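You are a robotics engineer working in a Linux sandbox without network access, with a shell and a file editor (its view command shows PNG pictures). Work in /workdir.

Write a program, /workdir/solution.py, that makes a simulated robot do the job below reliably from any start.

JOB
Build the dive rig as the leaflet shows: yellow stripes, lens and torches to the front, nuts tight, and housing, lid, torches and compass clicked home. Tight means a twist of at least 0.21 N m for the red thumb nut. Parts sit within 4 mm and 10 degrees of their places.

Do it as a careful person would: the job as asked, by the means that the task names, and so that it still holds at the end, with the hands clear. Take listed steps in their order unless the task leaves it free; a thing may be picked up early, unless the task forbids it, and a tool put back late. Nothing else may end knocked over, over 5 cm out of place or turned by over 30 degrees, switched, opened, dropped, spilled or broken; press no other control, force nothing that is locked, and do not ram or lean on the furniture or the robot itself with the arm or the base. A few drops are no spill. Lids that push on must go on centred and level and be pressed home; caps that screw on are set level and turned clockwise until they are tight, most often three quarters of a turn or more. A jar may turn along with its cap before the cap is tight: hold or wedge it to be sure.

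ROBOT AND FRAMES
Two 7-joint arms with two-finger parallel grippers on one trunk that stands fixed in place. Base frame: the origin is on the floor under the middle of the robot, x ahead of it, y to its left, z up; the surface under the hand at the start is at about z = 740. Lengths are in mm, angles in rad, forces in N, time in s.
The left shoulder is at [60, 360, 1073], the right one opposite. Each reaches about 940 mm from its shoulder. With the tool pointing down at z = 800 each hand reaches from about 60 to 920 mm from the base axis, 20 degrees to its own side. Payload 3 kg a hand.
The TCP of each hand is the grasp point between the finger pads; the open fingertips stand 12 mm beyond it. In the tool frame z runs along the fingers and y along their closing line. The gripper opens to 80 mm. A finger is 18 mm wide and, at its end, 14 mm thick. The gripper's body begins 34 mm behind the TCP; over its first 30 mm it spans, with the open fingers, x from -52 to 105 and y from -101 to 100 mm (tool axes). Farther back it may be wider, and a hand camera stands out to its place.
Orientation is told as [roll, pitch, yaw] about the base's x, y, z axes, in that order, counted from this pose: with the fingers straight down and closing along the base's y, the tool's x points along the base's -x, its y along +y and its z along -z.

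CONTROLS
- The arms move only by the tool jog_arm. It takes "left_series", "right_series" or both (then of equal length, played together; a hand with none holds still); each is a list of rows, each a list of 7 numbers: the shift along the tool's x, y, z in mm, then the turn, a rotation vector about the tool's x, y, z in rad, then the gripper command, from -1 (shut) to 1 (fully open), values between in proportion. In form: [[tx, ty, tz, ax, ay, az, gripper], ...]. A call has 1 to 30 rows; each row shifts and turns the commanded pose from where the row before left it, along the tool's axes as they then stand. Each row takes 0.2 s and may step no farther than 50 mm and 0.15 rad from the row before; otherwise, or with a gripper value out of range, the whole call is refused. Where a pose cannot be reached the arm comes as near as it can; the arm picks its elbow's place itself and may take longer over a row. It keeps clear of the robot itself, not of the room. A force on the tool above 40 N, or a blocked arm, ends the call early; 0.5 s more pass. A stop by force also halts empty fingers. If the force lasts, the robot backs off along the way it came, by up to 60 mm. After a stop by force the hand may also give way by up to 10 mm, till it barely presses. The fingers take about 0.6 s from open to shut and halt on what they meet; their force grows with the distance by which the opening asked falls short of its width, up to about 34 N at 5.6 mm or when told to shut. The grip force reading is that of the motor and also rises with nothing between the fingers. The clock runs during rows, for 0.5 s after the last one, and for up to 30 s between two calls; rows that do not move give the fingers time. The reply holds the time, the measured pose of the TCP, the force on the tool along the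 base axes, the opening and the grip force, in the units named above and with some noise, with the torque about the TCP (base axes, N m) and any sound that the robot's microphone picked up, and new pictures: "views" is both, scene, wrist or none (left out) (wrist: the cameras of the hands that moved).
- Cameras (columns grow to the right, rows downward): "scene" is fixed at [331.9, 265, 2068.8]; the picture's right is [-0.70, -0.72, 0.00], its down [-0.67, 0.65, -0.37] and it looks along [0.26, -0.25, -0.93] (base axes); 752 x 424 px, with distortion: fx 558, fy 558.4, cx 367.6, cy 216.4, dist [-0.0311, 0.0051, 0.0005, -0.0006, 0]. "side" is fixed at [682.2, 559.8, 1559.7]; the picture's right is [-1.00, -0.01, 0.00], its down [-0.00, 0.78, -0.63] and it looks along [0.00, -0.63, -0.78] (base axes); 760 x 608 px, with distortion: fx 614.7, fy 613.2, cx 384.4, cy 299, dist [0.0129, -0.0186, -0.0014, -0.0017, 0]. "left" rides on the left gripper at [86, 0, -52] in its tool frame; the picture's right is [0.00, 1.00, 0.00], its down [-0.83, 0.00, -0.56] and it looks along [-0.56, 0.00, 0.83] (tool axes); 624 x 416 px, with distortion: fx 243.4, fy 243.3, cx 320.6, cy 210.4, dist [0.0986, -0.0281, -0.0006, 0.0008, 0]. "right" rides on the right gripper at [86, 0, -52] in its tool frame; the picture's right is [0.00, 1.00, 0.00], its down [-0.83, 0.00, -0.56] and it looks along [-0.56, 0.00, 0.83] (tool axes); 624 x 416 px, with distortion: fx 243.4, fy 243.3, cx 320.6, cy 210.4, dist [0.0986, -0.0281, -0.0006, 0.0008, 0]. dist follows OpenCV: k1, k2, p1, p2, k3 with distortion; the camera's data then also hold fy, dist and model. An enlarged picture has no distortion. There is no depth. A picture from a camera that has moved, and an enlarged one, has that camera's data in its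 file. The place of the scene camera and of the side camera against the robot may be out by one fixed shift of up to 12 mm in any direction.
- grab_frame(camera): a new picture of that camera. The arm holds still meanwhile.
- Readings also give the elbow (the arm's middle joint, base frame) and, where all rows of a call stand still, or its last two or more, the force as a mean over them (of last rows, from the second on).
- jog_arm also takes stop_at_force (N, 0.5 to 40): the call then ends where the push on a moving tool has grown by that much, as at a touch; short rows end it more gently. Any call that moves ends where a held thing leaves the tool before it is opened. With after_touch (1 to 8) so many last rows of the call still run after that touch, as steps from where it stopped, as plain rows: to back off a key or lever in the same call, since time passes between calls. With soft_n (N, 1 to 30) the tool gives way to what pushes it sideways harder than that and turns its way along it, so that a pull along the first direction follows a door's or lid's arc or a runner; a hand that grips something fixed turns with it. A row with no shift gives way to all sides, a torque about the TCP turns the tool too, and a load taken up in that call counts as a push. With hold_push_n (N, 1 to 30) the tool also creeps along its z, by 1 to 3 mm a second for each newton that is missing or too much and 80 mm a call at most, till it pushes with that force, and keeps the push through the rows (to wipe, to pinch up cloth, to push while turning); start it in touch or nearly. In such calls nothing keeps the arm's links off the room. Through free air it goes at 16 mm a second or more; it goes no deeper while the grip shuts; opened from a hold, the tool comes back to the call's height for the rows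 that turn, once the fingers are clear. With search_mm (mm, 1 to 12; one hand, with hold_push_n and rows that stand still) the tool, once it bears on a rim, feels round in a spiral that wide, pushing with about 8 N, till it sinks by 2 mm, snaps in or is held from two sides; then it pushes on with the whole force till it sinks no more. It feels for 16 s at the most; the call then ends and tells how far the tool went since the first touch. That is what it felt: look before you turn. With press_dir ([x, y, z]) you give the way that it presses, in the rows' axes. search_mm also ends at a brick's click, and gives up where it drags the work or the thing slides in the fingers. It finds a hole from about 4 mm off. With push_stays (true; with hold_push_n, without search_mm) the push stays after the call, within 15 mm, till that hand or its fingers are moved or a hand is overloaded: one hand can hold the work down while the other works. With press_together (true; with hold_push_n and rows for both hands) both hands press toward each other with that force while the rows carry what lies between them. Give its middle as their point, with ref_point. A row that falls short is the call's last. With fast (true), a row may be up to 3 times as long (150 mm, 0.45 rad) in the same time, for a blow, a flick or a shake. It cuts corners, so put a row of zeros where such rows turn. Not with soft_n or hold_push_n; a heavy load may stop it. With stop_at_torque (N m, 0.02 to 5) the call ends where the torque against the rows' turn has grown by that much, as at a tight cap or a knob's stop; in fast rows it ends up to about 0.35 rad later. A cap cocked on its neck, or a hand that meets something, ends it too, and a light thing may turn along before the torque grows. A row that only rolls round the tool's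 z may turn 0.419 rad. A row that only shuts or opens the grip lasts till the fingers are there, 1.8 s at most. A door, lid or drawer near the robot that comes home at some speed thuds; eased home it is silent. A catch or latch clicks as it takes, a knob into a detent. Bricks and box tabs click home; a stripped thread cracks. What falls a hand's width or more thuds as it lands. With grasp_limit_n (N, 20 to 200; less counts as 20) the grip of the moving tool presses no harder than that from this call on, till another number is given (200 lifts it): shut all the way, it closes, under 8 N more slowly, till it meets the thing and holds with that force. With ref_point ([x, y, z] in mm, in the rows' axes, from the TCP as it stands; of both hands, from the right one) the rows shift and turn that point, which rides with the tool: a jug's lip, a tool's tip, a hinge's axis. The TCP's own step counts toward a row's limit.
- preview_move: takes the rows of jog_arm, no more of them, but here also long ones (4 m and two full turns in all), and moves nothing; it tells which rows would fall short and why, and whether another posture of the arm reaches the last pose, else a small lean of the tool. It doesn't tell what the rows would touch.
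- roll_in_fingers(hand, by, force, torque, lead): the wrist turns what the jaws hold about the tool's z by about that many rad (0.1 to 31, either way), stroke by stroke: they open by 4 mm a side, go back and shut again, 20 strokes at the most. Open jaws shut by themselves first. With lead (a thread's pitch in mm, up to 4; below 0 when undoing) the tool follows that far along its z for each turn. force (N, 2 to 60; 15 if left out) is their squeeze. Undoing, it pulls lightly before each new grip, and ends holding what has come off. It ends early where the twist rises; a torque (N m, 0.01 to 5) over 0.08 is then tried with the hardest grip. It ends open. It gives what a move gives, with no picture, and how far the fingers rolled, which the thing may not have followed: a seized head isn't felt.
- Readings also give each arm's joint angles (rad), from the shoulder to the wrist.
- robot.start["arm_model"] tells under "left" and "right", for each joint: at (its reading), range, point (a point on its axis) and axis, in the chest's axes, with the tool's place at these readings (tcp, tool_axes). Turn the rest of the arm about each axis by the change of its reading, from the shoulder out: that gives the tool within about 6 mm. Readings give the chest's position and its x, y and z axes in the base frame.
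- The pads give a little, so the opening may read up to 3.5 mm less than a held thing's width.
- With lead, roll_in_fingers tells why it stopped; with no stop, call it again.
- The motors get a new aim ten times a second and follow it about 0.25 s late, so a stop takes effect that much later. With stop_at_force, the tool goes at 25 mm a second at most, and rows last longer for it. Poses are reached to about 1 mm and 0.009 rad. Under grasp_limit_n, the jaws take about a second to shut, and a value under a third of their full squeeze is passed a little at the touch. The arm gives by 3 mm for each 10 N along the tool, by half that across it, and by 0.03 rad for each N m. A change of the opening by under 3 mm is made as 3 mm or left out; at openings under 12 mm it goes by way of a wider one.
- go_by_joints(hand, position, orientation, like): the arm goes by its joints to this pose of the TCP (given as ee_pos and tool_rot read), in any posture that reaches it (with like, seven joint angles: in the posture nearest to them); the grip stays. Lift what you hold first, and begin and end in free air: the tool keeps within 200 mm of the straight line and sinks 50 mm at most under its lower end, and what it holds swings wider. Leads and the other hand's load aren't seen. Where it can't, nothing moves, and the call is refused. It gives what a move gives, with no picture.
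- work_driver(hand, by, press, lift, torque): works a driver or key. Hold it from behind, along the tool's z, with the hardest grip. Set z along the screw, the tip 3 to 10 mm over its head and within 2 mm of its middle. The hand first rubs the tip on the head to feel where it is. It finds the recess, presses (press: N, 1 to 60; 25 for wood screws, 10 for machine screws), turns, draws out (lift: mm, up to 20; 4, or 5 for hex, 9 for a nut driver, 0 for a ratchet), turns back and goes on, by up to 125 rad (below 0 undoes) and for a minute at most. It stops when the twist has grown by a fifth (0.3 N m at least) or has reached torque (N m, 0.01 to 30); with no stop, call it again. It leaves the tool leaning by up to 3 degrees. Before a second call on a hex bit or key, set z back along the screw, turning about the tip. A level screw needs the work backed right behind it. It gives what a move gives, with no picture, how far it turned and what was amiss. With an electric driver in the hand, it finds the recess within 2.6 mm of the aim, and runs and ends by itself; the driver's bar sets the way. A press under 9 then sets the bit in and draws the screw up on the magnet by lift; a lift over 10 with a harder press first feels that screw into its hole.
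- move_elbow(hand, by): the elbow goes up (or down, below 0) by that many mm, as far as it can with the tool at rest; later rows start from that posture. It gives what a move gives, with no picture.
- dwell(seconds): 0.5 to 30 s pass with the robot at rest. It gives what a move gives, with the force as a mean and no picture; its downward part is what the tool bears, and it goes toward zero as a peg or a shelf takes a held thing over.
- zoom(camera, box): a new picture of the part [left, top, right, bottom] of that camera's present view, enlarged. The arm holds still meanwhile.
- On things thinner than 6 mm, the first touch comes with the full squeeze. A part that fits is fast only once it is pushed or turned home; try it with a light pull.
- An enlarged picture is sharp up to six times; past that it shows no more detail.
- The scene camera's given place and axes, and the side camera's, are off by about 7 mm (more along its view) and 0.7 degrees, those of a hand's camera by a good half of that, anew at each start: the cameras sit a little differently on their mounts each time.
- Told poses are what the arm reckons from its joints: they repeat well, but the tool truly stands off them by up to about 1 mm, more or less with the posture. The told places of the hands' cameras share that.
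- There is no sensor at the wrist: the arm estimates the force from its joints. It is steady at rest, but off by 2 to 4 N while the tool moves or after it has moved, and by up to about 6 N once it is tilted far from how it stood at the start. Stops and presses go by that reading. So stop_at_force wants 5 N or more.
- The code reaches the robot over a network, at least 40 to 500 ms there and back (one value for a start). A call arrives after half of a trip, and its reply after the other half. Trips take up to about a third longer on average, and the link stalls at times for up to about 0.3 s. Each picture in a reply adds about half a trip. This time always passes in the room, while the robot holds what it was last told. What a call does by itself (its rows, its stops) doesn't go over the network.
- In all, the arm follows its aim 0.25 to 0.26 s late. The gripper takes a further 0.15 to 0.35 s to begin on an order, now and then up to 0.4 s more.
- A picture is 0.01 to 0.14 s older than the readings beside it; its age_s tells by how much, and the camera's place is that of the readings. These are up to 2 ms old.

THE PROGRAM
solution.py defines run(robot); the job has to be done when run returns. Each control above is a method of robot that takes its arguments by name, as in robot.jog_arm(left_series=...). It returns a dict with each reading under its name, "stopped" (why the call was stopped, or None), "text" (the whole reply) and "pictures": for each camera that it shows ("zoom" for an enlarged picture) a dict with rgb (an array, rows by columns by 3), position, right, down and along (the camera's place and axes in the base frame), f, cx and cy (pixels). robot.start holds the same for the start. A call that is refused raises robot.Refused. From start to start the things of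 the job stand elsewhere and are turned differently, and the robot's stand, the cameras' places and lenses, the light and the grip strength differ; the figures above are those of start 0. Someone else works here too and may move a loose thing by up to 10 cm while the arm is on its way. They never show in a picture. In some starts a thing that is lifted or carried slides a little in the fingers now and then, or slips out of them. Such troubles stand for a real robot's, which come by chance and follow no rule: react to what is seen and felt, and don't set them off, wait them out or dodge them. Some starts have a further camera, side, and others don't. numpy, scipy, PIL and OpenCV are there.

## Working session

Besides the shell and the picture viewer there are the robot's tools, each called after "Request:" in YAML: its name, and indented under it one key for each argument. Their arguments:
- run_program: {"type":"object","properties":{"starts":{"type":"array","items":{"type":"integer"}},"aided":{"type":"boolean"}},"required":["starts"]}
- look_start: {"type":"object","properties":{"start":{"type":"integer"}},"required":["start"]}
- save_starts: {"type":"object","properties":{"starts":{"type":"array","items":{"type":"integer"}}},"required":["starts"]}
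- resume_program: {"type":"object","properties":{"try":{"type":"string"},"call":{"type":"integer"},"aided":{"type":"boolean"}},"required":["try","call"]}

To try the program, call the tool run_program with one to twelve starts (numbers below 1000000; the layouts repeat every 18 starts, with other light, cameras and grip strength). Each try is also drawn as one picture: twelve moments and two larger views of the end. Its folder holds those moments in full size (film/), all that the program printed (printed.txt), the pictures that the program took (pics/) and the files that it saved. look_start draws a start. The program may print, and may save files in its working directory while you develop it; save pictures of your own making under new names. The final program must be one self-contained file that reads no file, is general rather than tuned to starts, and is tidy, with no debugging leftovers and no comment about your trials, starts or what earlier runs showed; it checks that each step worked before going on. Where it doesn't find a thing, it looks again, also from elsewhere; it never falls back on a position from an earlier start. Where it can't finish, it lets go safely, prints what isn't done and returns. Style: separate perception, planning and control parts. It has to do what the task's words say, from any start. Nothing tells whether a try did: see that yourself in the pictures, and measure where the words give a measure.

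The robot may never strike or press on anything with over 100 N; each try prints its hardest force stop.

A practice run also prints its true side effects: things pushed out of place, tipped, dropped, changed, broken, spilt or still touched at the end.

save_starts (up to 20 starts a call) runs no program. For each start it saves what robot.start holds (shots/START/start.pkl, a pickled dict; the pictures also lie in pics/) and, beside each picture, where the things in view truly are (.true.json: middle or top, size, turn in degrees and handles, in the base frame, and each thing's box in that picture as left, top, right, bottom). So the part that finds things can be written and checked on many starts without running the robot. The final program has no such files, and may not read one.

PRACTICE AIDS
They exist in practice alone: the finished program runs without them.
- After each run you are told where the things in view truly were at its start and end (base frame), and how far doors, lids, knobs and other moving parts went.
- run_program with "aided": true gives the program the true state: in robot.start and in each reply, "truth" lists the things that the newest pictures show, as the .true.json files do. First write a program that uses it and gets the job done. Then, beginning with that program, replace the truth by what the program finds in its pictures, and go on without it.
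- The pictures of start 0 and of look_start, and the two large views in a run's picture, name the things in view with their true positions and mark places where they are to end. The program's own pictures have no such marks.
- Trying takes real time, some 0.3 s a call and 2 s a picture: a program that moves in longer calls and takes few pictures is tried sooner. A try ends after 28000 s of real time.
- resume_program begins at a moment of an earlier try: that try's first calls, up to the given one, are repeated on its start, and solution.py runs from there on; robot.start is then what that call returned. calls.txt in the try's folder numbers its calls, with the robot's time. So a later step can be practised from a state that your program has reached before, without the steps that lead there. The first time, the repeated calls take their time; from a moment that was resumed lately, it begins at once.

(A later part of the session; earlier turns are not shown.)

```bash
cd /workdir; ls; wc -l src/*.py; cat src/00*.py src/10*.py src/20*.py
```

```text
pics
runs
shots
solution.py
src
start0
tmp
   13 src/00_head.py
   88 src/10_geometry.py
  150 src/20_shapes.py
   79 src/21_parts.py
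   37 src/22_hand.py
   26 src/23_kinds.py
  207 src/30_view.py
  107 src/31_fit.py
  103 src/32_find.py
  119 src/33_scene.py
  929 total
"""Builds the dive rig of the leaflet with a two-armed robot."""

from dataclasses import dataclass, field
from functools import cached_property, lru_cache
from itertools import product

import cv2
import numpy as np
from numpy import pi
from numpy.linalg import norm
from scipy.ndimage import gaussian_filter1d
from scipy.spatial import cKDTree
from scipy.spatial.transform import Rotation
# ----------------------------------------------------------------------------
# Geometry: poses are 4 x 4 matrices, lengths are mm
# ----------------------------------------------------------------------------

UP = np.array([0.0, 0.0, 1.0])
TOOL_DOWN = np.diag([-1.0, 1.0, -1.0, 1.0])


def pose(x=0.0, y=0.0, z=0.0, yaw=0.0, pitch=0.0, roll=0.0):
    T = np.eye(4)
    T[:3, :3] = Rotation.from_euler("xyz", [roll, pitch, yaw]).as_matrix()
    T[:3, 3] = x, y, z
    return T


def twist(step):
    """The pose for a shift (first three numbers) and a rotation vector."""
    T = np.eye(4)
    T[:3, :3] = cv2.Rodrigues(np.array(step[3:6], float))[0]
    T[:3, 3] = step[:3]
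    return T


def inv(T):
    out = np.eye(4)
    out[:3, :3] = T[:3, :3].T
    out[:3, 3] = -T[:3, :3].T @ T[:3, 3]
    return out


def apply(T, points):
    return np.asarray(points, float) @ T[:3, :3].T + T[:3, 3]


def shifted(T, by):
    out = T.copy()
    out[:3, 3] += by
    return out


def raised(T, by):
    return shifted(T, by * UP)


def placed(T, position):
    out = T.copy()
    out[:3, 3] = position
    return out


def nudged(T, step):
    """T shifted, and turned about its own origin, along the outer axes."""
    return placed(twist(step) @ T, T[:3, 3] + step[:3])


def turn_between(A, B):
    """The rotation vector, in the outer axes, that turns A into B."""
    return Rotation.from_matrix(B[:3, :3] @ A[:3, :3].T).as_rotvec()


def blend(A, B, share):
    return nudged(A, share * np.r_[B[:3, 3] - A[:3, 3], turn_between(A, B)])


def gap_between(A, B):
    return float(norm(A[:3, 3] - B[:3, 3]))


def heading(T):
    return float(np.arctan2(T[1, 0], T[0, 0]))


def lean(T):
    return float(np.arccos(np.clip(T[2, 2], -1, 1)))


def wrap(angle):
    return (angle + pi) % (2 * pi) - pi


def unit(v):
    return v / np.maximum(norm(v, axis=-1, keepdims=True), 1e-9)


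def box_distance(points, centre, half):
    """Signed distance from points to an upright box."""
    d = np.abs(points - centre) - half
    return norm(np.maximum(d, 0), axis=-1) + np.minimum(d.max(axis=-1), 0)
# ----------------------------------------------------------------------------
# Shapes: every thing is a union of profiles swept round a rectangle
# ----------------------------------------------------------------------------

COLOURS = ("any", "clear", "steel", "white", "black", "blue", "yellow", "red",
           "orange", "teal", "beige")
ANY, CLEAR, STEEL, WHITE, BLACK, BLUE, YELLOW, RED, ORANGE, TEAL, BEIGE = range(11)


@dataclass
class Solid:
    """A profile of (radius, height) points, swept round a rectangle's outline.

    The profile runs up the outer wall. With a core of zero the solid is round.
    ends is "caps", "loop" (a tube) or "hole" (a pocket in another solid).
    """
    colour: object
    profile: list
    core: tuple = (0.0, 0.0)
    at: np.ndarray = field(default_factory=pose)
    ends: str = "caps"


def slab(colour, size, z, corner=0.3, bevel=0.0, at=None):
    """A block from height z[0] to z[1] with round corners and bevelled rims."""
    low, high = z
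    profile = [(corner, low), (corner, high)]
    if bevel:
        profile = [(corner - bevel, low), (corner, low + bevel),
                   (corner, high - bevel), (corner - bevel, high)]
    return Solid(colour, profile, (size[0] / 2 - corner, size[1] / 2 - corner),
                 pose() if at is None else at)


def outline(core, radius, steps=8):
    """The corners of a rounded rectangle, and the outward way of each side."""
    corner = max(radius, 0.0)
    half = np.maximum(np.array(core) + radius - corner, 0.0)
    angle = (np.arange(4)[:, None] + np.linspace(0, 1, steps + 1)) * pi / 2
    signs = np.repeat([[1, 1], [-1, 1], [-1, -1], [1, -1]], steps + 1, axis=0)
    angle = angle.ravel()
    points = signs * half + corner * np.c_[np.cos(angle), np.sin(angle)]
    middle = (angle + np.r_[angle[1:], 2 * pi]) / 2
    return points, np.c_[np.cos(middle), np.sin(middle)]


def along_ring(points, spacing):
    """Evenly spaced points on a closed line, with the side each lies on."""
    sides = np.roll(points, -1, axis=0) - points
    ends = np.r_[0, np.cumsum(norm(sides, axis=1))]
    count = max(int(round(ends[-1] / spacing)), 8)
    s = (np.arange(count) + 0.5) * ends[-1] / count
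    side = np.clip(np.searchsorted(ends, s) - 1, 0, len(points) - 1)
    return points[side] + unit(sides[side]) * (s - ends[side])[:, None], side


class Shape:
    """Sample points of a thing's edges and surface, and its triangles."""

    def __init__(self, solids, spacing=2.0):
        self.solids = solids
        edges, surface, triangles = [], [], []
        for number, solid in enumerate(solids):
            self._sweep(number, solid, spacing, edges, surface, triangles)
        (self.edge, self.tangent, self.left, self.right, self.edge_colours,
         self.crease, self.tag) = (np.concatenate(c) for c in zip(*edges))
        self.surface, self.normal, self.colour = (np.concatenate(c) for c in zip(*surface))
        self.triangles, self.facing, self.opaque = (np.concatenate(c) for c in zip(*triangles))
        self.low, self.high = self.edge.min(axis=0), self.edge.max(axis=0)
        self.middle = (self.low + self.high) / 2
        self.radius = float(norm(self.edge - self.middle, axis=1).max())
        self._drop_covered_surface()

    @staticmethod
    def _sweep(number, solid, spacing, edges, surface, triangles):
        profile = [tuple(map(float, p)) for p in solid.profile]
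        inner = -min(solid.core)
        if solid.ends == "caps":
            profile = [(inner, profile[0][1])] + profile + [(inner, profile[-1][1])]
        elif solid.ends == "loop":
            profile = profile + profile[:1]
        else:
            profile = [(profile[0][0] + 0.3, profile[0][1])] + profile
        count = len(profile) - 1
        colours = np.broadcast_to(solid.colour, count)
        R = solid.at[:3, :3]
        way = outline(solid.core, 1.0)[1]

        def ring(radius, z):
            flat = outline(solid.core, radius)[0]
            return apply(solid.at, np.c_[flat, np.full(len(flat), z)])

        def add_edges(points, tangent, left, right, pair, crease, index):
            n = len(points)
            edges.append((points, unit(tangent), left, right, np.tile(pair, (n, 1)),
                          np.full(n, crease), np.tile([number, index], (n, 1))))

        rings = [ring(*p) for p in profile]
        steps = np.diff(profile, axis=0)
        flat = unit(np.c_[steps[:, 1], -steps[:, 0]])
        normals = [np.c_[way * n[0], np.full(len(way), n[1])] @ R.T for n in flat]
        for j in range(count):
            a, b, length = rings[j], rings[j + 1], norm(steps[j])
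            a2, b2 = np.roll(a, -1, axis=0), np.roll(b, -1, axis=0)
            if solid.ends != "hole":
                faces = np.concatenate([np.stack([a, a2, b2], 1), np.stack([a, b2, b], 1)])
                keep = norm(np.cross(faces[:, 1] - faces[:, 0], faces[:, 2] - faces[:, 0]), axis=1) > 1e-6
                triangles.append((faces[keep], np.tile(normals[j], (2, 1))[keep],
                                  np.full(keep.sum(), colours[j] != CLEAR)))
                rows = max(int(round(length / (1.6 * spacing))), int(length > 1.8))
                for share in (np.arange(rows) + 0.5) / max(rows, 1):
                    points, side = along_ring(ring(*(profile[j] + share * steps[j])), 1.6 * spacing)
                    surface.append((points, normals[j][side], np.full(len(side), colours[j])))
                rows = int(round(length / spacing)) if abs(flat[j, 0]) > 0.3 else 0
                for share in (np.arange(rows) + 0.5) / max(rows, 1):
                    add_edges(a + share * (b - a), b - a, np.roll(normals[j], 1, axis=0),
                              normals[j], [colours[j]] * 2, False, -1)
            if j > 0 or solid.ends == "loop":
                crease = flat[j] @ flat[j - 1] < 0.9 or colours[j] != colours[j - 1]
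                points, side = along_ring(a, spacing)
                add_edges(points, (a2 - a)[side], normals[j][side], normals[j - 1][side],
                          [colours[j], colours[j - 1]], crease, j - (solid.ends != "loop"))

    def _drop_covered_surface(self):
        """Leave out surface points that lie under a stripe or in another solid."""
        keep = np.ones(len(self.surface), bool)
        for solid in self.solids:
            radius, z = np.array(solid.profile, float).T
            if solid.ends == "loop":
                continue
            local = apply(inv(solid.at), self.surface + 0.05 * self.normal)
            out = box_distance(local[:, :2], 0, np.array(solid.core)) - radius.min()
            top = z.max() + (0.5 if solid.ends == "hole" else 0)
            keep &= ~((out < 0) & (local[:, 2] > z.min()) & (local[:, 2] < top))
        self.surface, self.normal, self.colour = self.surface[keep], self.normal[keep], self.colour[keep]


class Wire:
    """Straight edges, each a (start, end, colour to its right), seen from one side."""

    def __init__(self, lines, facing):
        counts = [max(int(norm(b - a) / 0.8), 4) for a, b, _ in lines]
        self.edge = np.concatenate([np.linspace(a, b, n) for (a, b, _), n in zip(lines, counts)])
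        self.tangent = np.repeat([unit(b - a) for a, b, _ in lines], counts, axis=0)
        self.edge_colours = np.repeat([(ANY, colour) for _, _, colour in lines], counts, axis=0)
        self.left = self.right = np.tile(facing, (len(self.edge), 1))
        self.crease = np.ones(len(self.edge), bool)
        self.surface = self.normal = self.facing = np.zeros((0, 3))
        self.triangles, self.opaque = np.zeros((0, 3, 3)), np.zeros(0, bool)
        self.colour, self.middle, self.radius = np.zeros(0, int), np.zeros(3), 0.0
```

```bash
cd /workdir; cat src/21*.py src/22*.py src/23*.py
```

```text
# The things of the job. Each stands on z = 0, its length along x, its front to -y.

TABLE = 740.0
TRAY_FLOOR = 4.0
POST, PIN, SOCKET = 92.0, 46.0, 134.0
FORWARD = pose(roll=pi / 2)


def both(x):
    return pose(-x), pose(x)


def tube(colour, outer, inner, height, bevel):
    return Solid(colour, [(outer - bevel, 0), (outer, bevel), (outer, height - bevel),
                          (outer - bevel, height), (inner, height), (inner, 0)], ends="loop")


def hole(radius, top, bottom, at=pose(), core=(0.0, 0.0)):
    return Solid(ANY, [(radius + 0.8, top), (radius, top - 0.8), (radius, bottom)], core, at, "hole")


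def tray(length, depth):
    return Solid(BEIGE, [(7, 0), (7, 10), (4.5, 10), (4.5, TRAY_FLOOR)], (length / 2 - 7, depth / 2 - 7))


SOLIDS = {
    "base": [
        slab(BLUE, (240, 76), (0, 10), 14, 1),
        slab(YELLOW, (200, 6), (9.9, 10.3), 2, at=pose(y=-33)),
        Solid(BLACK, [(5, 10), (5, 17), (4, 18), (2, 18), (0.8, 16.5), (0.8, 10)], (38, 19),
              pose(y=4), "loop"),
        *[Solid(STEEL, [(5, 10), (5, 114), (4, 115), (4, 129), (3, 130.5)], at=T) for T in both(POST)]],
    "housing": [
        Solid(CLEAR, [(5, 0), (5, 37.4), (4.4, 38), (1.5, 38), (0.6, 37.2), (0.6, 4)], (33, 14), ends="loop"),
        *[slab(BLACK, (8.8, 9.2), (10.3, 35.8), at=T @ pose(y=-23.6)) for T in both(22.5)],
        slab(BLACK, (36.2, 9.2), (10.3, 12.7), at=pose(y=-23.6)),
        *[slab(BLACK, (1, 12), (22, 37), 0.2, at=T) for T in both(37.6)]],
    "camera": [
        slab(WHITE, (64, 26), (0, 44), 5.3, 1.2),
        slab(RED, (10, 8), (43.9, 44.3), 3.4, at=pose(20)),
        slab(BLACK, (25.8, 25.8), (12.9, 13.3), 4, at=pose(z=24) @ FORWARD),
        slab(BLACK, (52, 31), (-13.2, -12.9), at=pose(z=22.5) @ FORWARD)],
    "lid": [slab(TEAL, (76, 38), (0, 16), 5.4, 1.2)],
    "filter": [slab(ORANGE, (44, 40), (-2, 2), 4, at=pose(z=20) @ FORWARD)],
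    "weight": [tube(STEEL, 23, 5.7, 12, 1)],
    "grip": [Solid(BLACK, [(13.5, 0), (14.7, 1.2), (14.7, 84), (5.7, 84), (5.7, 0)], ends="loop")],
    "bar": [
        slab(BLUE, (296, 35.8), (0, 8), 5, 0.7),
        slab(YELLOW, (280, 3.6), (7.9, 8.2), 1, at=pose(y=-15.2)),
        slab(YELLOW, (280, 4.2), (17.8, 18.1), 1, at=pose(z=4) @ FORWARD),
        *[Solid(STEEL, [(4, 8), (4, 33.5), (2.5, 35)], at=T) for T in both(PIN)],
        *[hole(5.8, 8, 0, T) for T in both(POST)],
        *[hole(1, 8, 0, T, (4.7, 4.7)) for T in both(SOCKET)],
        hole(12, 8, 3)],
    "nut": [Solid(RED, [(9.6, 0), (9.6, 3), (14.9, 5), (14.9, 14.8), (13.9, 16), (4.2, 16), (4.2, 0)],
                  ends="loop")],
    "compass": [
        Solid([BLACK] * 6 + [WHITE], [(10.5, 0), (10.5, 5), (14.9, 5), (14.9, 18), (13.9, 19), (12, 19)]),
        slab(RED, (2.4, 10), (18.9, 19.2), at=pose(y=5)),
        slab(BLACK, (2.4, 10), (18.9, 19.2), at=pose(y=-5))],
    "float": [tube(YELLOW, 17.9, 4.7, 44, 3)],
    "torch": [
        Solid([BLACK] * 5 + [RED, BLACK, BLACK, BLACK, WHITE, YELLOW],
              [(12.8, -28), (14.9, -26), (14.9, 9), (17.9, 14), (17.9, 17), (17.9, 22), (17.9, 27),
               (16.9, 28), (15, 28), (5, 28)], at=pose(z=44) @ FORWARD),
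        Solid(BLACK, [(10.8, 8), (10.8, 12), (6.8, 15), (6.8, 30)]),
        slab(BLACK, (10, 10), (0, 8))],
    "first tray": [
        tray(228, 288),
        slab(WHITE, (62, 22), (4, 16), 2, at=pose(62, -87)),
        *[Solid(WHITE, [(3.5, 4), (3.5, 20), (2, 21.5)], at=pose(x, 105)) for x in (-56, 0)]],
    "second tray": [
        tray(228, 298),
        slab(WHITE, (116, 36), (4, 16), 3, at=pose(-38, 97)),
        *[slab(WHITE, (52, 10), (4, 14), at=pose(72, y)) for y in (71, -69)]],
    "leaflet": [slab(WHITE, (421, 3), (0, 297), at=pose(roll=-0.5))],
}


# The hand, in the tool frame.

CAMERA_MOUNT = pose(86.4, 0, -52, yaw=pi / 2, roll=-0.5975)

# Edges of the pad and of the link of one finger, with y from the pad's face.
FINGER_EDGES = np.array([
    [[7.79, 1.57, 11.55], [7.89, 8.37, 11.61]], [[8.64, 9.35, 9.79], [8.75, 9.35, -3.51]],
    [[7.00, 7.93, -4.59], [-7.00, 7.91, -4.62]], [[-8.73, 7.42, -4.24], [-8.62, 0.93, -4.12]],
    [[-9.09, 0.17, -3.22], [-9.31, 0.16, 1.43]], [[8.89, 16.33, -5.76], [10.27, 27.14, -24.29]],
    [[8.99, 8.91, -6.25], [9.95, 16.09, -18.61]], [[-9.13, 8.72, -5.91], [-9.87, 14.29, -15.67]]])
PAD_EDGES = 5


def finger_wire(opening):
    lines = []
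    for number, (a, b) in enumerate(FINGER_EDGES + [0, opening / 2, 0]):
        colour = BLACK if number < PAD_EDGES else ANY
        lines += [(a, b, colour), (b * [1, -1, 1], a * [1, -1, 1], colour)]
    return Wire(lines, [1.0, 0.0, -1.0])


def finger_solids(opening):
    """Pad, link and carrier of both fingers."""
    solids = []
    for side in (pose(), pose(yaw=pi)):
        face = side @ pose(y=opening / 2)
        solids += [slab(ANY, (18.4, 14.6), (-4.8, 12), at=face @ pose(y=7.1)),
                   slab(ANY, (19, 8), (-26, 1), at=face @ pose(y=11.7, z=-3.5, roll=0.535)),
                   slab(ANY, (20, 16), (-36, -21), at=face @ pose(y=23))]
    return solids


@lru_cache(maxsize=None)
def finger_shape(opening):
    return Shape(finger_solids(opening), spacing=20)


@dataclass(eq=False)
class Kind:
    """A kind of thing: how many there are, and what it is known by.

    turns is the number of headings at which it looks the same (0: it is round);
    foot is its height over the tray's floor where a holder carries it.
    """
    name: str
    count: int
    key: int
    turns: int = 1
    foot: float = 0.0

    @cached_property
    def shape(self):
        return Shape(SOLIDS[self.name], 2.0 if self.count else 4.0)


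KINDS = {kind.name: kind for kind in (
    Kind("first tray", 0, BEIGE), Kind("second tray", 0, BEIGE), Kind("leaflet", 0, WHITE),
    Kind("base", 1, BLUE), Kind("bar", 1, BLUE, foot=7), Kind("float", 2, YELLOW, 0),
    Kind("nut", 2, RED, 0), Kind("lid", 1, TEAL, 2), Kind("filter", 1, ORANGE, 2, foot=2),
    Kind("torch", 2, RED, foot=4), Kind("camera", 1, RED), Kind("grip", 2, BLACK, 0),
    Kind("compass", 1, BLACK), Kind("housing", 1, BLACK), Kind("weight", 2, STEEL, 0))}
```

```bash
cd /workdir; cat src/30*.py src/31*.py
```

```text
# ----------------------------------------------------------------------------
# Perception: pictures
# ----------------------------------------------------------------------------

# Hue (degrees), its tolerance, and the least saturation of the coloured parts.
HUES = {BLUE: (217, 13, 0.42), YELLOW: (46, 9, 0.42), RED: (1, 8, 0.42),
        ORANGE: (21, 7, 0.45), TEAL: (185, 13, 0.32)}


def ramp(value, zero, one):
    return np.clip((value - zero) / (one - zero), 0, 1)


class View:
    """A picture, with the place and lens of its camera."""

    def __init__(self, picture, place=None, grey=None):
        self.rgb = np.asarray(picture["rgb"])
        self.pose = place
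        self.focal = np.array([picture["f"], picture.get("fy", picture["f"])], float)
        self.centre = np.array([picture["cx"], picture["cy"]], float)
        self.grey = np.percentile(self.rgb[::4, ::4], 70, axis=(0, 1)) if grey is None else grey
        self.size = np.array(self.rgb.shape[1::-1])
        self.blockers = []
        if picture.get("dist") is not None:
            K = np.array([[self.focal[0], 0, self.centre[0]],
                          [0, self.focal[1], self.centre[1]], [0, 0, 1]])
            self.rgb = cv2.undistort(self.rgb, K, np.array(picture["dist"], float))

    def pixels(self, local):
        """Where points, given in the camera's frame, show in the picture."""
        return local[..., :2] / np.maximum(local[..., 2:], 1.0) * self.focal + self.centre

    def project(self, points):
        return self.pixels(apply(inv(self.pose), points))

    def inside(self, uv, margin=3):
        return ((uv > margin) & (uv < self.size - 1 - margin)).all(axis=-1)

    def on_plane(self, uv, z):
        """The points at height z that show at these pixels."""
        rays = np.c_[(uv - self.centre) / self.focal, np.ones(len(uv))] @ self.pose[:3, :3].T
        reach = (z - self.pose[2, 3]) / np.minimum(rays[:, 2], -1e-3)
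        return self.pose[:3, 3] + rays * reach[:, None]

    @cached_property
    def balanced(self):
        """The picture, smoothed and scaled so that the table top is grey 1."""
        return cv2.GaussianBlur(self.rgb.astype(np.float32), (0, 0), 0.7) / self.grey.astype(np.float32)

    @cached_property
    def tone(self):
        """Brightness on a scale on which dark and light edges count alike."""
        return np.sqrt(self.balanced + np.float32(0.04))

    @cached_property
    def colours(self):
        """For each pixel and each of COLOURS, how well they match (0 to 1)."""
        hue, sat, value = cv2.split(cv2.cvtColor(self.balanced, cv2.COLOR_RGB2HSV))
        out = np.ones(hue.shape + (len(COLOURS),), np.float32)
        for colour, (middle, width, least) in HUES.items():
            off = np.abs((hue - middle + 180) % 360 - 180)
            out[..., colour] = (ramp(off, 1.5 * width, width) * ramp(sat, least - 0.15, least)
                                * ramp(value * sat, 0.04, 0.09))
        dull = ramp(value * sat, 0.36, 0.24)
        out[..., BLACK] = ramp(value, 0.65, 0.48) * ramp(value * sat, 0.15, 0.09)
        out[..., WHITE] = dull * ramp(value, 0.5, 0.75)
        out[..., STEEL] = out[..., CLEAR] = dull * ramp(value, 0.25, 0.45)
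        warm = ramp(np.abs(hue - 42), 25, 15)
        out[..., BEIGE] = warm * ramp(sat, 0.06, 0.1) * ramp(sat, 0.4, 0.3) * ramp(value, 0.3, 0.5)
        return out

    def match(self, uv, colour):
        """How well the pixels at uv match the colours that are expected there."""
        col = np.clip(np.rint(uv[..., 0]).astype(int), 0, self.size[0] - 1)
        row = np.clip(np.rint(uv[..., 1]).astype(int), 0, self.size[1] - 1)
        return self.colours[row, col, colour]

    def covered(self, things, margin=2):
        """A mask of the pixels that the hand or these (shape, pose) pairs cover."""
        mask = np.zeros(self.rgb.shape[:2], np.uint8)
        for shape, T in list(things) + self.blockers:
            faces = apply(inv(self.pose) @ T, shape.triangles[shape.opaque])
            corners = self.pixels(faces[faces[..., 2].min(axis=1) > 5])
            for face in np.rint(corners[self.inside(corners, -150).any(axis=1)]).astype(np.int32):
                cv2.fillConvexPoly(mask, face, 1)
        return cv2.dilate(mask, np.ones((2 * margin + 1,) * 2, np.uint8)) > 0


def hidden(points, blockers, slack=1.5):
    """Which points (camera frame) lie behind one of the (shape, pose, glass) blockers."""
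    out = np.zeros(len(points), bool)
    if not len(points):
        return out
    depth = np.maximum(points[:, 2], 1.0)
    uv = points[:, :2] / depth[:, None]
    low, high = uv.min(axis=0), uv.max(axis=0)
    for shape, T, see_through in blockers:
        middle = apply(T, shape.middle)
        if middle[2] - shape.radius > depth.max() or middle[2] + shape.radius < 0:
            continue
        eye = inv(T)[:3, 3]
        front = np.einsum("ij,ij->i", shape.facing, eye - shape.triangles[:, 0]) > 0
        faces = apply(T, shape.triangles[front & (shape.opaque | (not see_through))])
        faces = faces[faces[..., 2].min(axis=1) > 5]
        flat = faces[..., :2] / faces[..., 2:]
        lo, hi = flat.min(axis=1), flat.max(axis=1)
        near = ((hi > low) & (lo < high)).all(axis=1)
        faces, flat, lo, hi = faces[near], flat[near], lo[near], hi[near]
        i, k = np.nonzero((uv[:, :1] > lo[:, 0]) & (uv[:, :1] < hi[:, 0])
                          & (uv[:, 1:] > lo[:, 1]) & (uv[:, 1:] < hi[:, 1]))
        d = flat[k] - uv[i, None]
        a, b = d[:, [1, 2, 0]], d[:, [2, 0, 1]]
        weights = a[..., 0] * b[..., 1] - a[..., 1] * b[..., 0]
        weights /= weights.sum(axis=1, keepdims=True) + 1e-18
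        nearness = (weights / faces[k, :, 2]).sum(axis=1)
        out[i[(weights > 0).all(axis=1) & (nearness * (depth[i] - slack) > 1)]] = True
    return out


def thinned(indices, most):
    if len(indices) <= most:
        return indices
    return indices[np.linspace(0, len(indices) - 1, most).astype(int)]


class Sighting:
    """The edges and surface of a shape that a view should show at a pose.

    The pose leads from the shape to the camera; blockers are (shape, pose)
    pairs, likewise in the camera's frame.
    """

    def __init__(self, view, shape, T, blockers=(), most=700):
        self.view, self.shape, self.T = view, shape, T
        self.blockers = [(shape, T, False)] + [(s, P, True) for s, P in blockers]
        self.eye = inv(T)[:3, 3]
        ray = self.eye - shape.edge
        left = np.einsum("ij,ij->i", shape.left, ray) > 0
        right = np.einsum("ij,ij->i", shape.right, ray) > 0
        chosen = np.flatnonzero((left != right) | (left & shape.crease))
        chosen = thinned(chosen, 3 * most)
        self.in_picture = float(view.inside(view.pixels(apply(T, shape.edge[chosen]))).mean())
        chosen = self._seen(shape.edge, chosen, most)
        self.index, self.points = chosen, shape.edge[chosen]
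        self.uv = view.pixels(apply(T, self.points))
        ahead = view.pixels(apply(T, self.points + 0.1 * shape.tangent[chosen]))
        self.along = unit(ahead - self.uv)
        self.across = np.c_[self.along[:, 1], -self.along[:, 0]]
        facing = np.c_[left[chosen], right[chosen]]
        self.sides = np.where(facing, shape.edge_colours[chosen], ANY)
        self.rim = facing[:, 0] != facing[:, 1]

    def _seen(self, points, chosen, most):
        local = apply(self.T, points[chosen])
        chosen = thinned(chosen[self.view.inside(self.view.pixels(local)) & (local[:, 2] > 10)], most)
        return chosen[~hidden(apply(self.T, points[chosen]), self.blockers)]

    def colour_matches(self):
        """For each colour that should show: how well it does, and at how many points."""
        shape, out = self.shape, []
        square = np.einsum("ij,ij->i", shape.normal, unit(self.eye - shape.surface)) > 0.25
        groups = [thinned(np.flatnonzero(square & (shape.colour == colour)), 120)
                  for colour in np.unique(shape.colour)]
        if groups:
            chosen = self._seen(shape.surface, np.concatenate(groups), 1000)
            colours = shape.colour[chosen]
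            match = self.view.match(self.view.pixels(apply(self.T, shape.surface[chosen])), colours)
            out = [(match[colours == c].mean(), (colours == c).sum()) for c in np.unique(colours)]
        return np.array(out).reshape(-1, 2)

    def scan(self, reach):
        """Look across each edge, reach pixels to either side, for edges in the picture.

        Leaves the steps at which they were found and their strength.
        """
        steps = np.arange(-reach - 2, reach + 3, dtype=np.float32)
        line = self.uv[:, None] + steps[None, :, None] * self.across[:, None]
        rows = []
        for side in (-2.0, -1.0, 0.0, 1.0, 2.0):
            at = (line + side * self.along[:, None]).astype(np.float32)
            rows.append(cv2.remap(self.view.tone, at[..., 0], at[..., 1], cv2.INTER_LINEAR,
                                  borderMode=cv2.BORDER_REPLICATE))
        mean = sum(rows) / 5
        slope = norm(mean[:, 2:] - mean[:, :-2], axis=2) / 2
        askew = norm(rows[3] - rows[1], axis=2)[:, 2:-2] / 2
        before, here, after = slope[:, :-2], slope[:, 1:-1], slope[:, 2:]
        peak = (here >= before) & (here > after)
        strength = peak * ramp(here, 0.004, 0.02) * ramp(here / (askew + 0.004), 1.0, 2.5)
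        line = line[:, 2:-2]
        for side, sign in ((0, 2.0), (1, -2.0)):
            probe = line + sign * self.across[:, None]
            strength *= 0.3 + 0.7 * self.view.match(probe, self.sides[:, side, None])
        self.strength = strength * self.view.inside(line)
        self.steps = steps[2:-2] + 0.5 * peak * (before - after) / (before - 2 * here + after - 1e-9)
        self.reach = reach

    def nearest(self, shift, width):
        """The picture's edge near each shifted model edge, and how sure it is."""
        off = self.steps - shift[:, None]
        weight = self.strength * np.exp(-0.5 * (off / width) ** 2)
        total = weight.sum(axis=1)
        return (weight * off).sum(axis=1) / (total + 1e-9), total / (total + 0.15)

    def shifts(self, T):
        """How far each edge moves across itself when the pose becomes T."""
        return np.einsum("ij,ij->i", self.view.pixels(apply(T, self.points)) - self.uv, self.across)
# ----------------------------------------------------------------------------
# Perception: fitting shapes to pictures
# ----------------------------------------------------------------------------

@dataclass
class Fit:
    """Fitted numbers, with the shares of edges and of colours that agree."""
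    x: np.ndarray
    edges: float
    colours: float
    count: int
    in_picture: float
    spread: np.ndarray
    pose: np.ndarray = None

    @property
    def score(self):
        return self.edges * self.colours


def coarse_step(sightings, slopes, x, sigma):
    """The best of many trial steps, from wide to narrow, for edges that move linearly."""
    rng = np.random.default_rng(0)
    chosen = [thinned(np.arange(len(s.uv)), 320 // len(sightings) + 20) for s in sightings]
    J = np.concatenate([slope[c] for slope, c in zip(slopes, chosen)]) * sigma
    strength = np.concatenate([s.strength[c] for s, c in zip(sightings, chosen)])
    reach, rows = sightings[0].reach, np.arange(len(J))
    best, scale = np.zeros((1, len(x))), 1.2
    swing = float(np.sqrt((J ** 2).sum(axis=1).mean()))
    while True:
        width = max(0.2 * scale * swing, 1.0)
        table = gaussian_filter1d(strength, width, axis=1, mode="constant") * width * 2.5
        table = np.pad(np.minimum(table, 1), ((0, 0), (1, 1)))
        trials = np.r_[best, best[rng.integers(len(best), size=2000)]
                       + scale * rng.standard_normal((2000, len(x)))]
        column = np.clip(np.rint(trials @ J.T).astype(int) + reach + 1, 0, 2 * reach + 2)
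        score = table[rows, column].mean(axis=1) - 0.002 * ((trials + x / sigma) ** 2).sum(axis=1)
        best = trials[np.argsort(-score)[:40]]
        if scale * swing < 1.5:
            return best[0] * sigma
        scale *= 0.55


def fit(layout, sigma, rounds=3, search=True):
    """The numbers at which shapes agree best with the edges in their pictures.

    layout(x) lists (view, shape, pose, blockers) as Sighting takes them; sigma
    tells how far each number may be from zero.
    """
    sigma = np.asarray(sigma, float)
    x = np.zeros(len(sigma))
    for turn in range(rounds):
        sightings = [Sighting(*entry) for entry in layout(x)]
        used = [k for k, s in enumerate(sightings) if len(s.uv) > 3]
        sightings = [sightings[k] for k in used]
        if not sightings:
            return Fit(x, 0.0, 0.0, 0, 0.0, sigma)
        probes = [layout(x + 0.01 * step) for step in np.diag(sigma)]
        slopes = [np.column_stack([s.shifts(p[k][2]) for p in probes]) / (0.01 * sigma)
                  for k, s in zip(used, sightings)]
        J = np.concatenate(slopes)
        wide = search and turn < 2
        narrow = 1.0 if turn == 0 else 0.3
        swing = np.percentile(norm(J * sigma, axis=1), 80)
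        for s in sightings:
            s.scan(int(np.clip(2.5 * narrow * swing, 7, 90)) if wide else 7)
        step = coarse_step(sightings, slopes, x * narrow, sigma * narrow) if wide else 0 * x
        for width in (2.0, 1.5, 1.2, 1.0, 1.0, 0.8, 0.8, 0.8):
            found = [s.nearest(slope @ step, width) for s, slope in zip(sightings, slopes)]
            off, weight = (np.concatenate(c) for c in zip(*found))
            H = J.T @ (J * weight[:, None]) + np.diag(4 / sigma ** 2)
            step = step + np.linalg.solve(H, J.T @ (weight * off) - 4 * (x + step) / sigma ** 2)
        x = x + step
    match, count = np.concatenate([s.colour_matches() for s in sightings]).T
    count = np.minimum(count, 15)
    return Fit(x, float(weight.mean() / 0.85), float(match @ count / max(count.sum(), 1)), len(weight),
               max(s.in_picture for s in sightings), 2 * np.sqrt(np.diag(np.linalg.inv(H))))


def fit_pose(views, shape, guess, sigma, others=(), frame=None, **options):
    """Refine a shape's pose in the base frame.

    sigma is given for shifts along and turns about the axes of frame (the base
    frame if left out), the turns being about the frame's origin (else about
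    the shape's middle). others are (shape, pose) pairs that may hide it.
    """
    if frame is None:
        frame = pose(*apply(guess, shape.middle))
    sigma = np.asarray(sigma, float)
    free = sigma > 0
    cameras = [inv(view.pose) for view in views]
    blockers = [[(s, C @ T) for s, T in list(others) + view.blockers]
                for view, C in zip(views, cameras)]
    local = inv(frame) @ guess

    def moved(x):
        step = np.zeros(6)
        step[free] = x
        return frame @ twist(step) @ local

    def layout(x):
        T = moved(x)
        return [(v, shape, C @ T, b) for v, C, b in zip(views, cameras, blockers)]

    result = fit(layout, sigma[free], **options)
    result.pose = moved(result.x)
    return result
```

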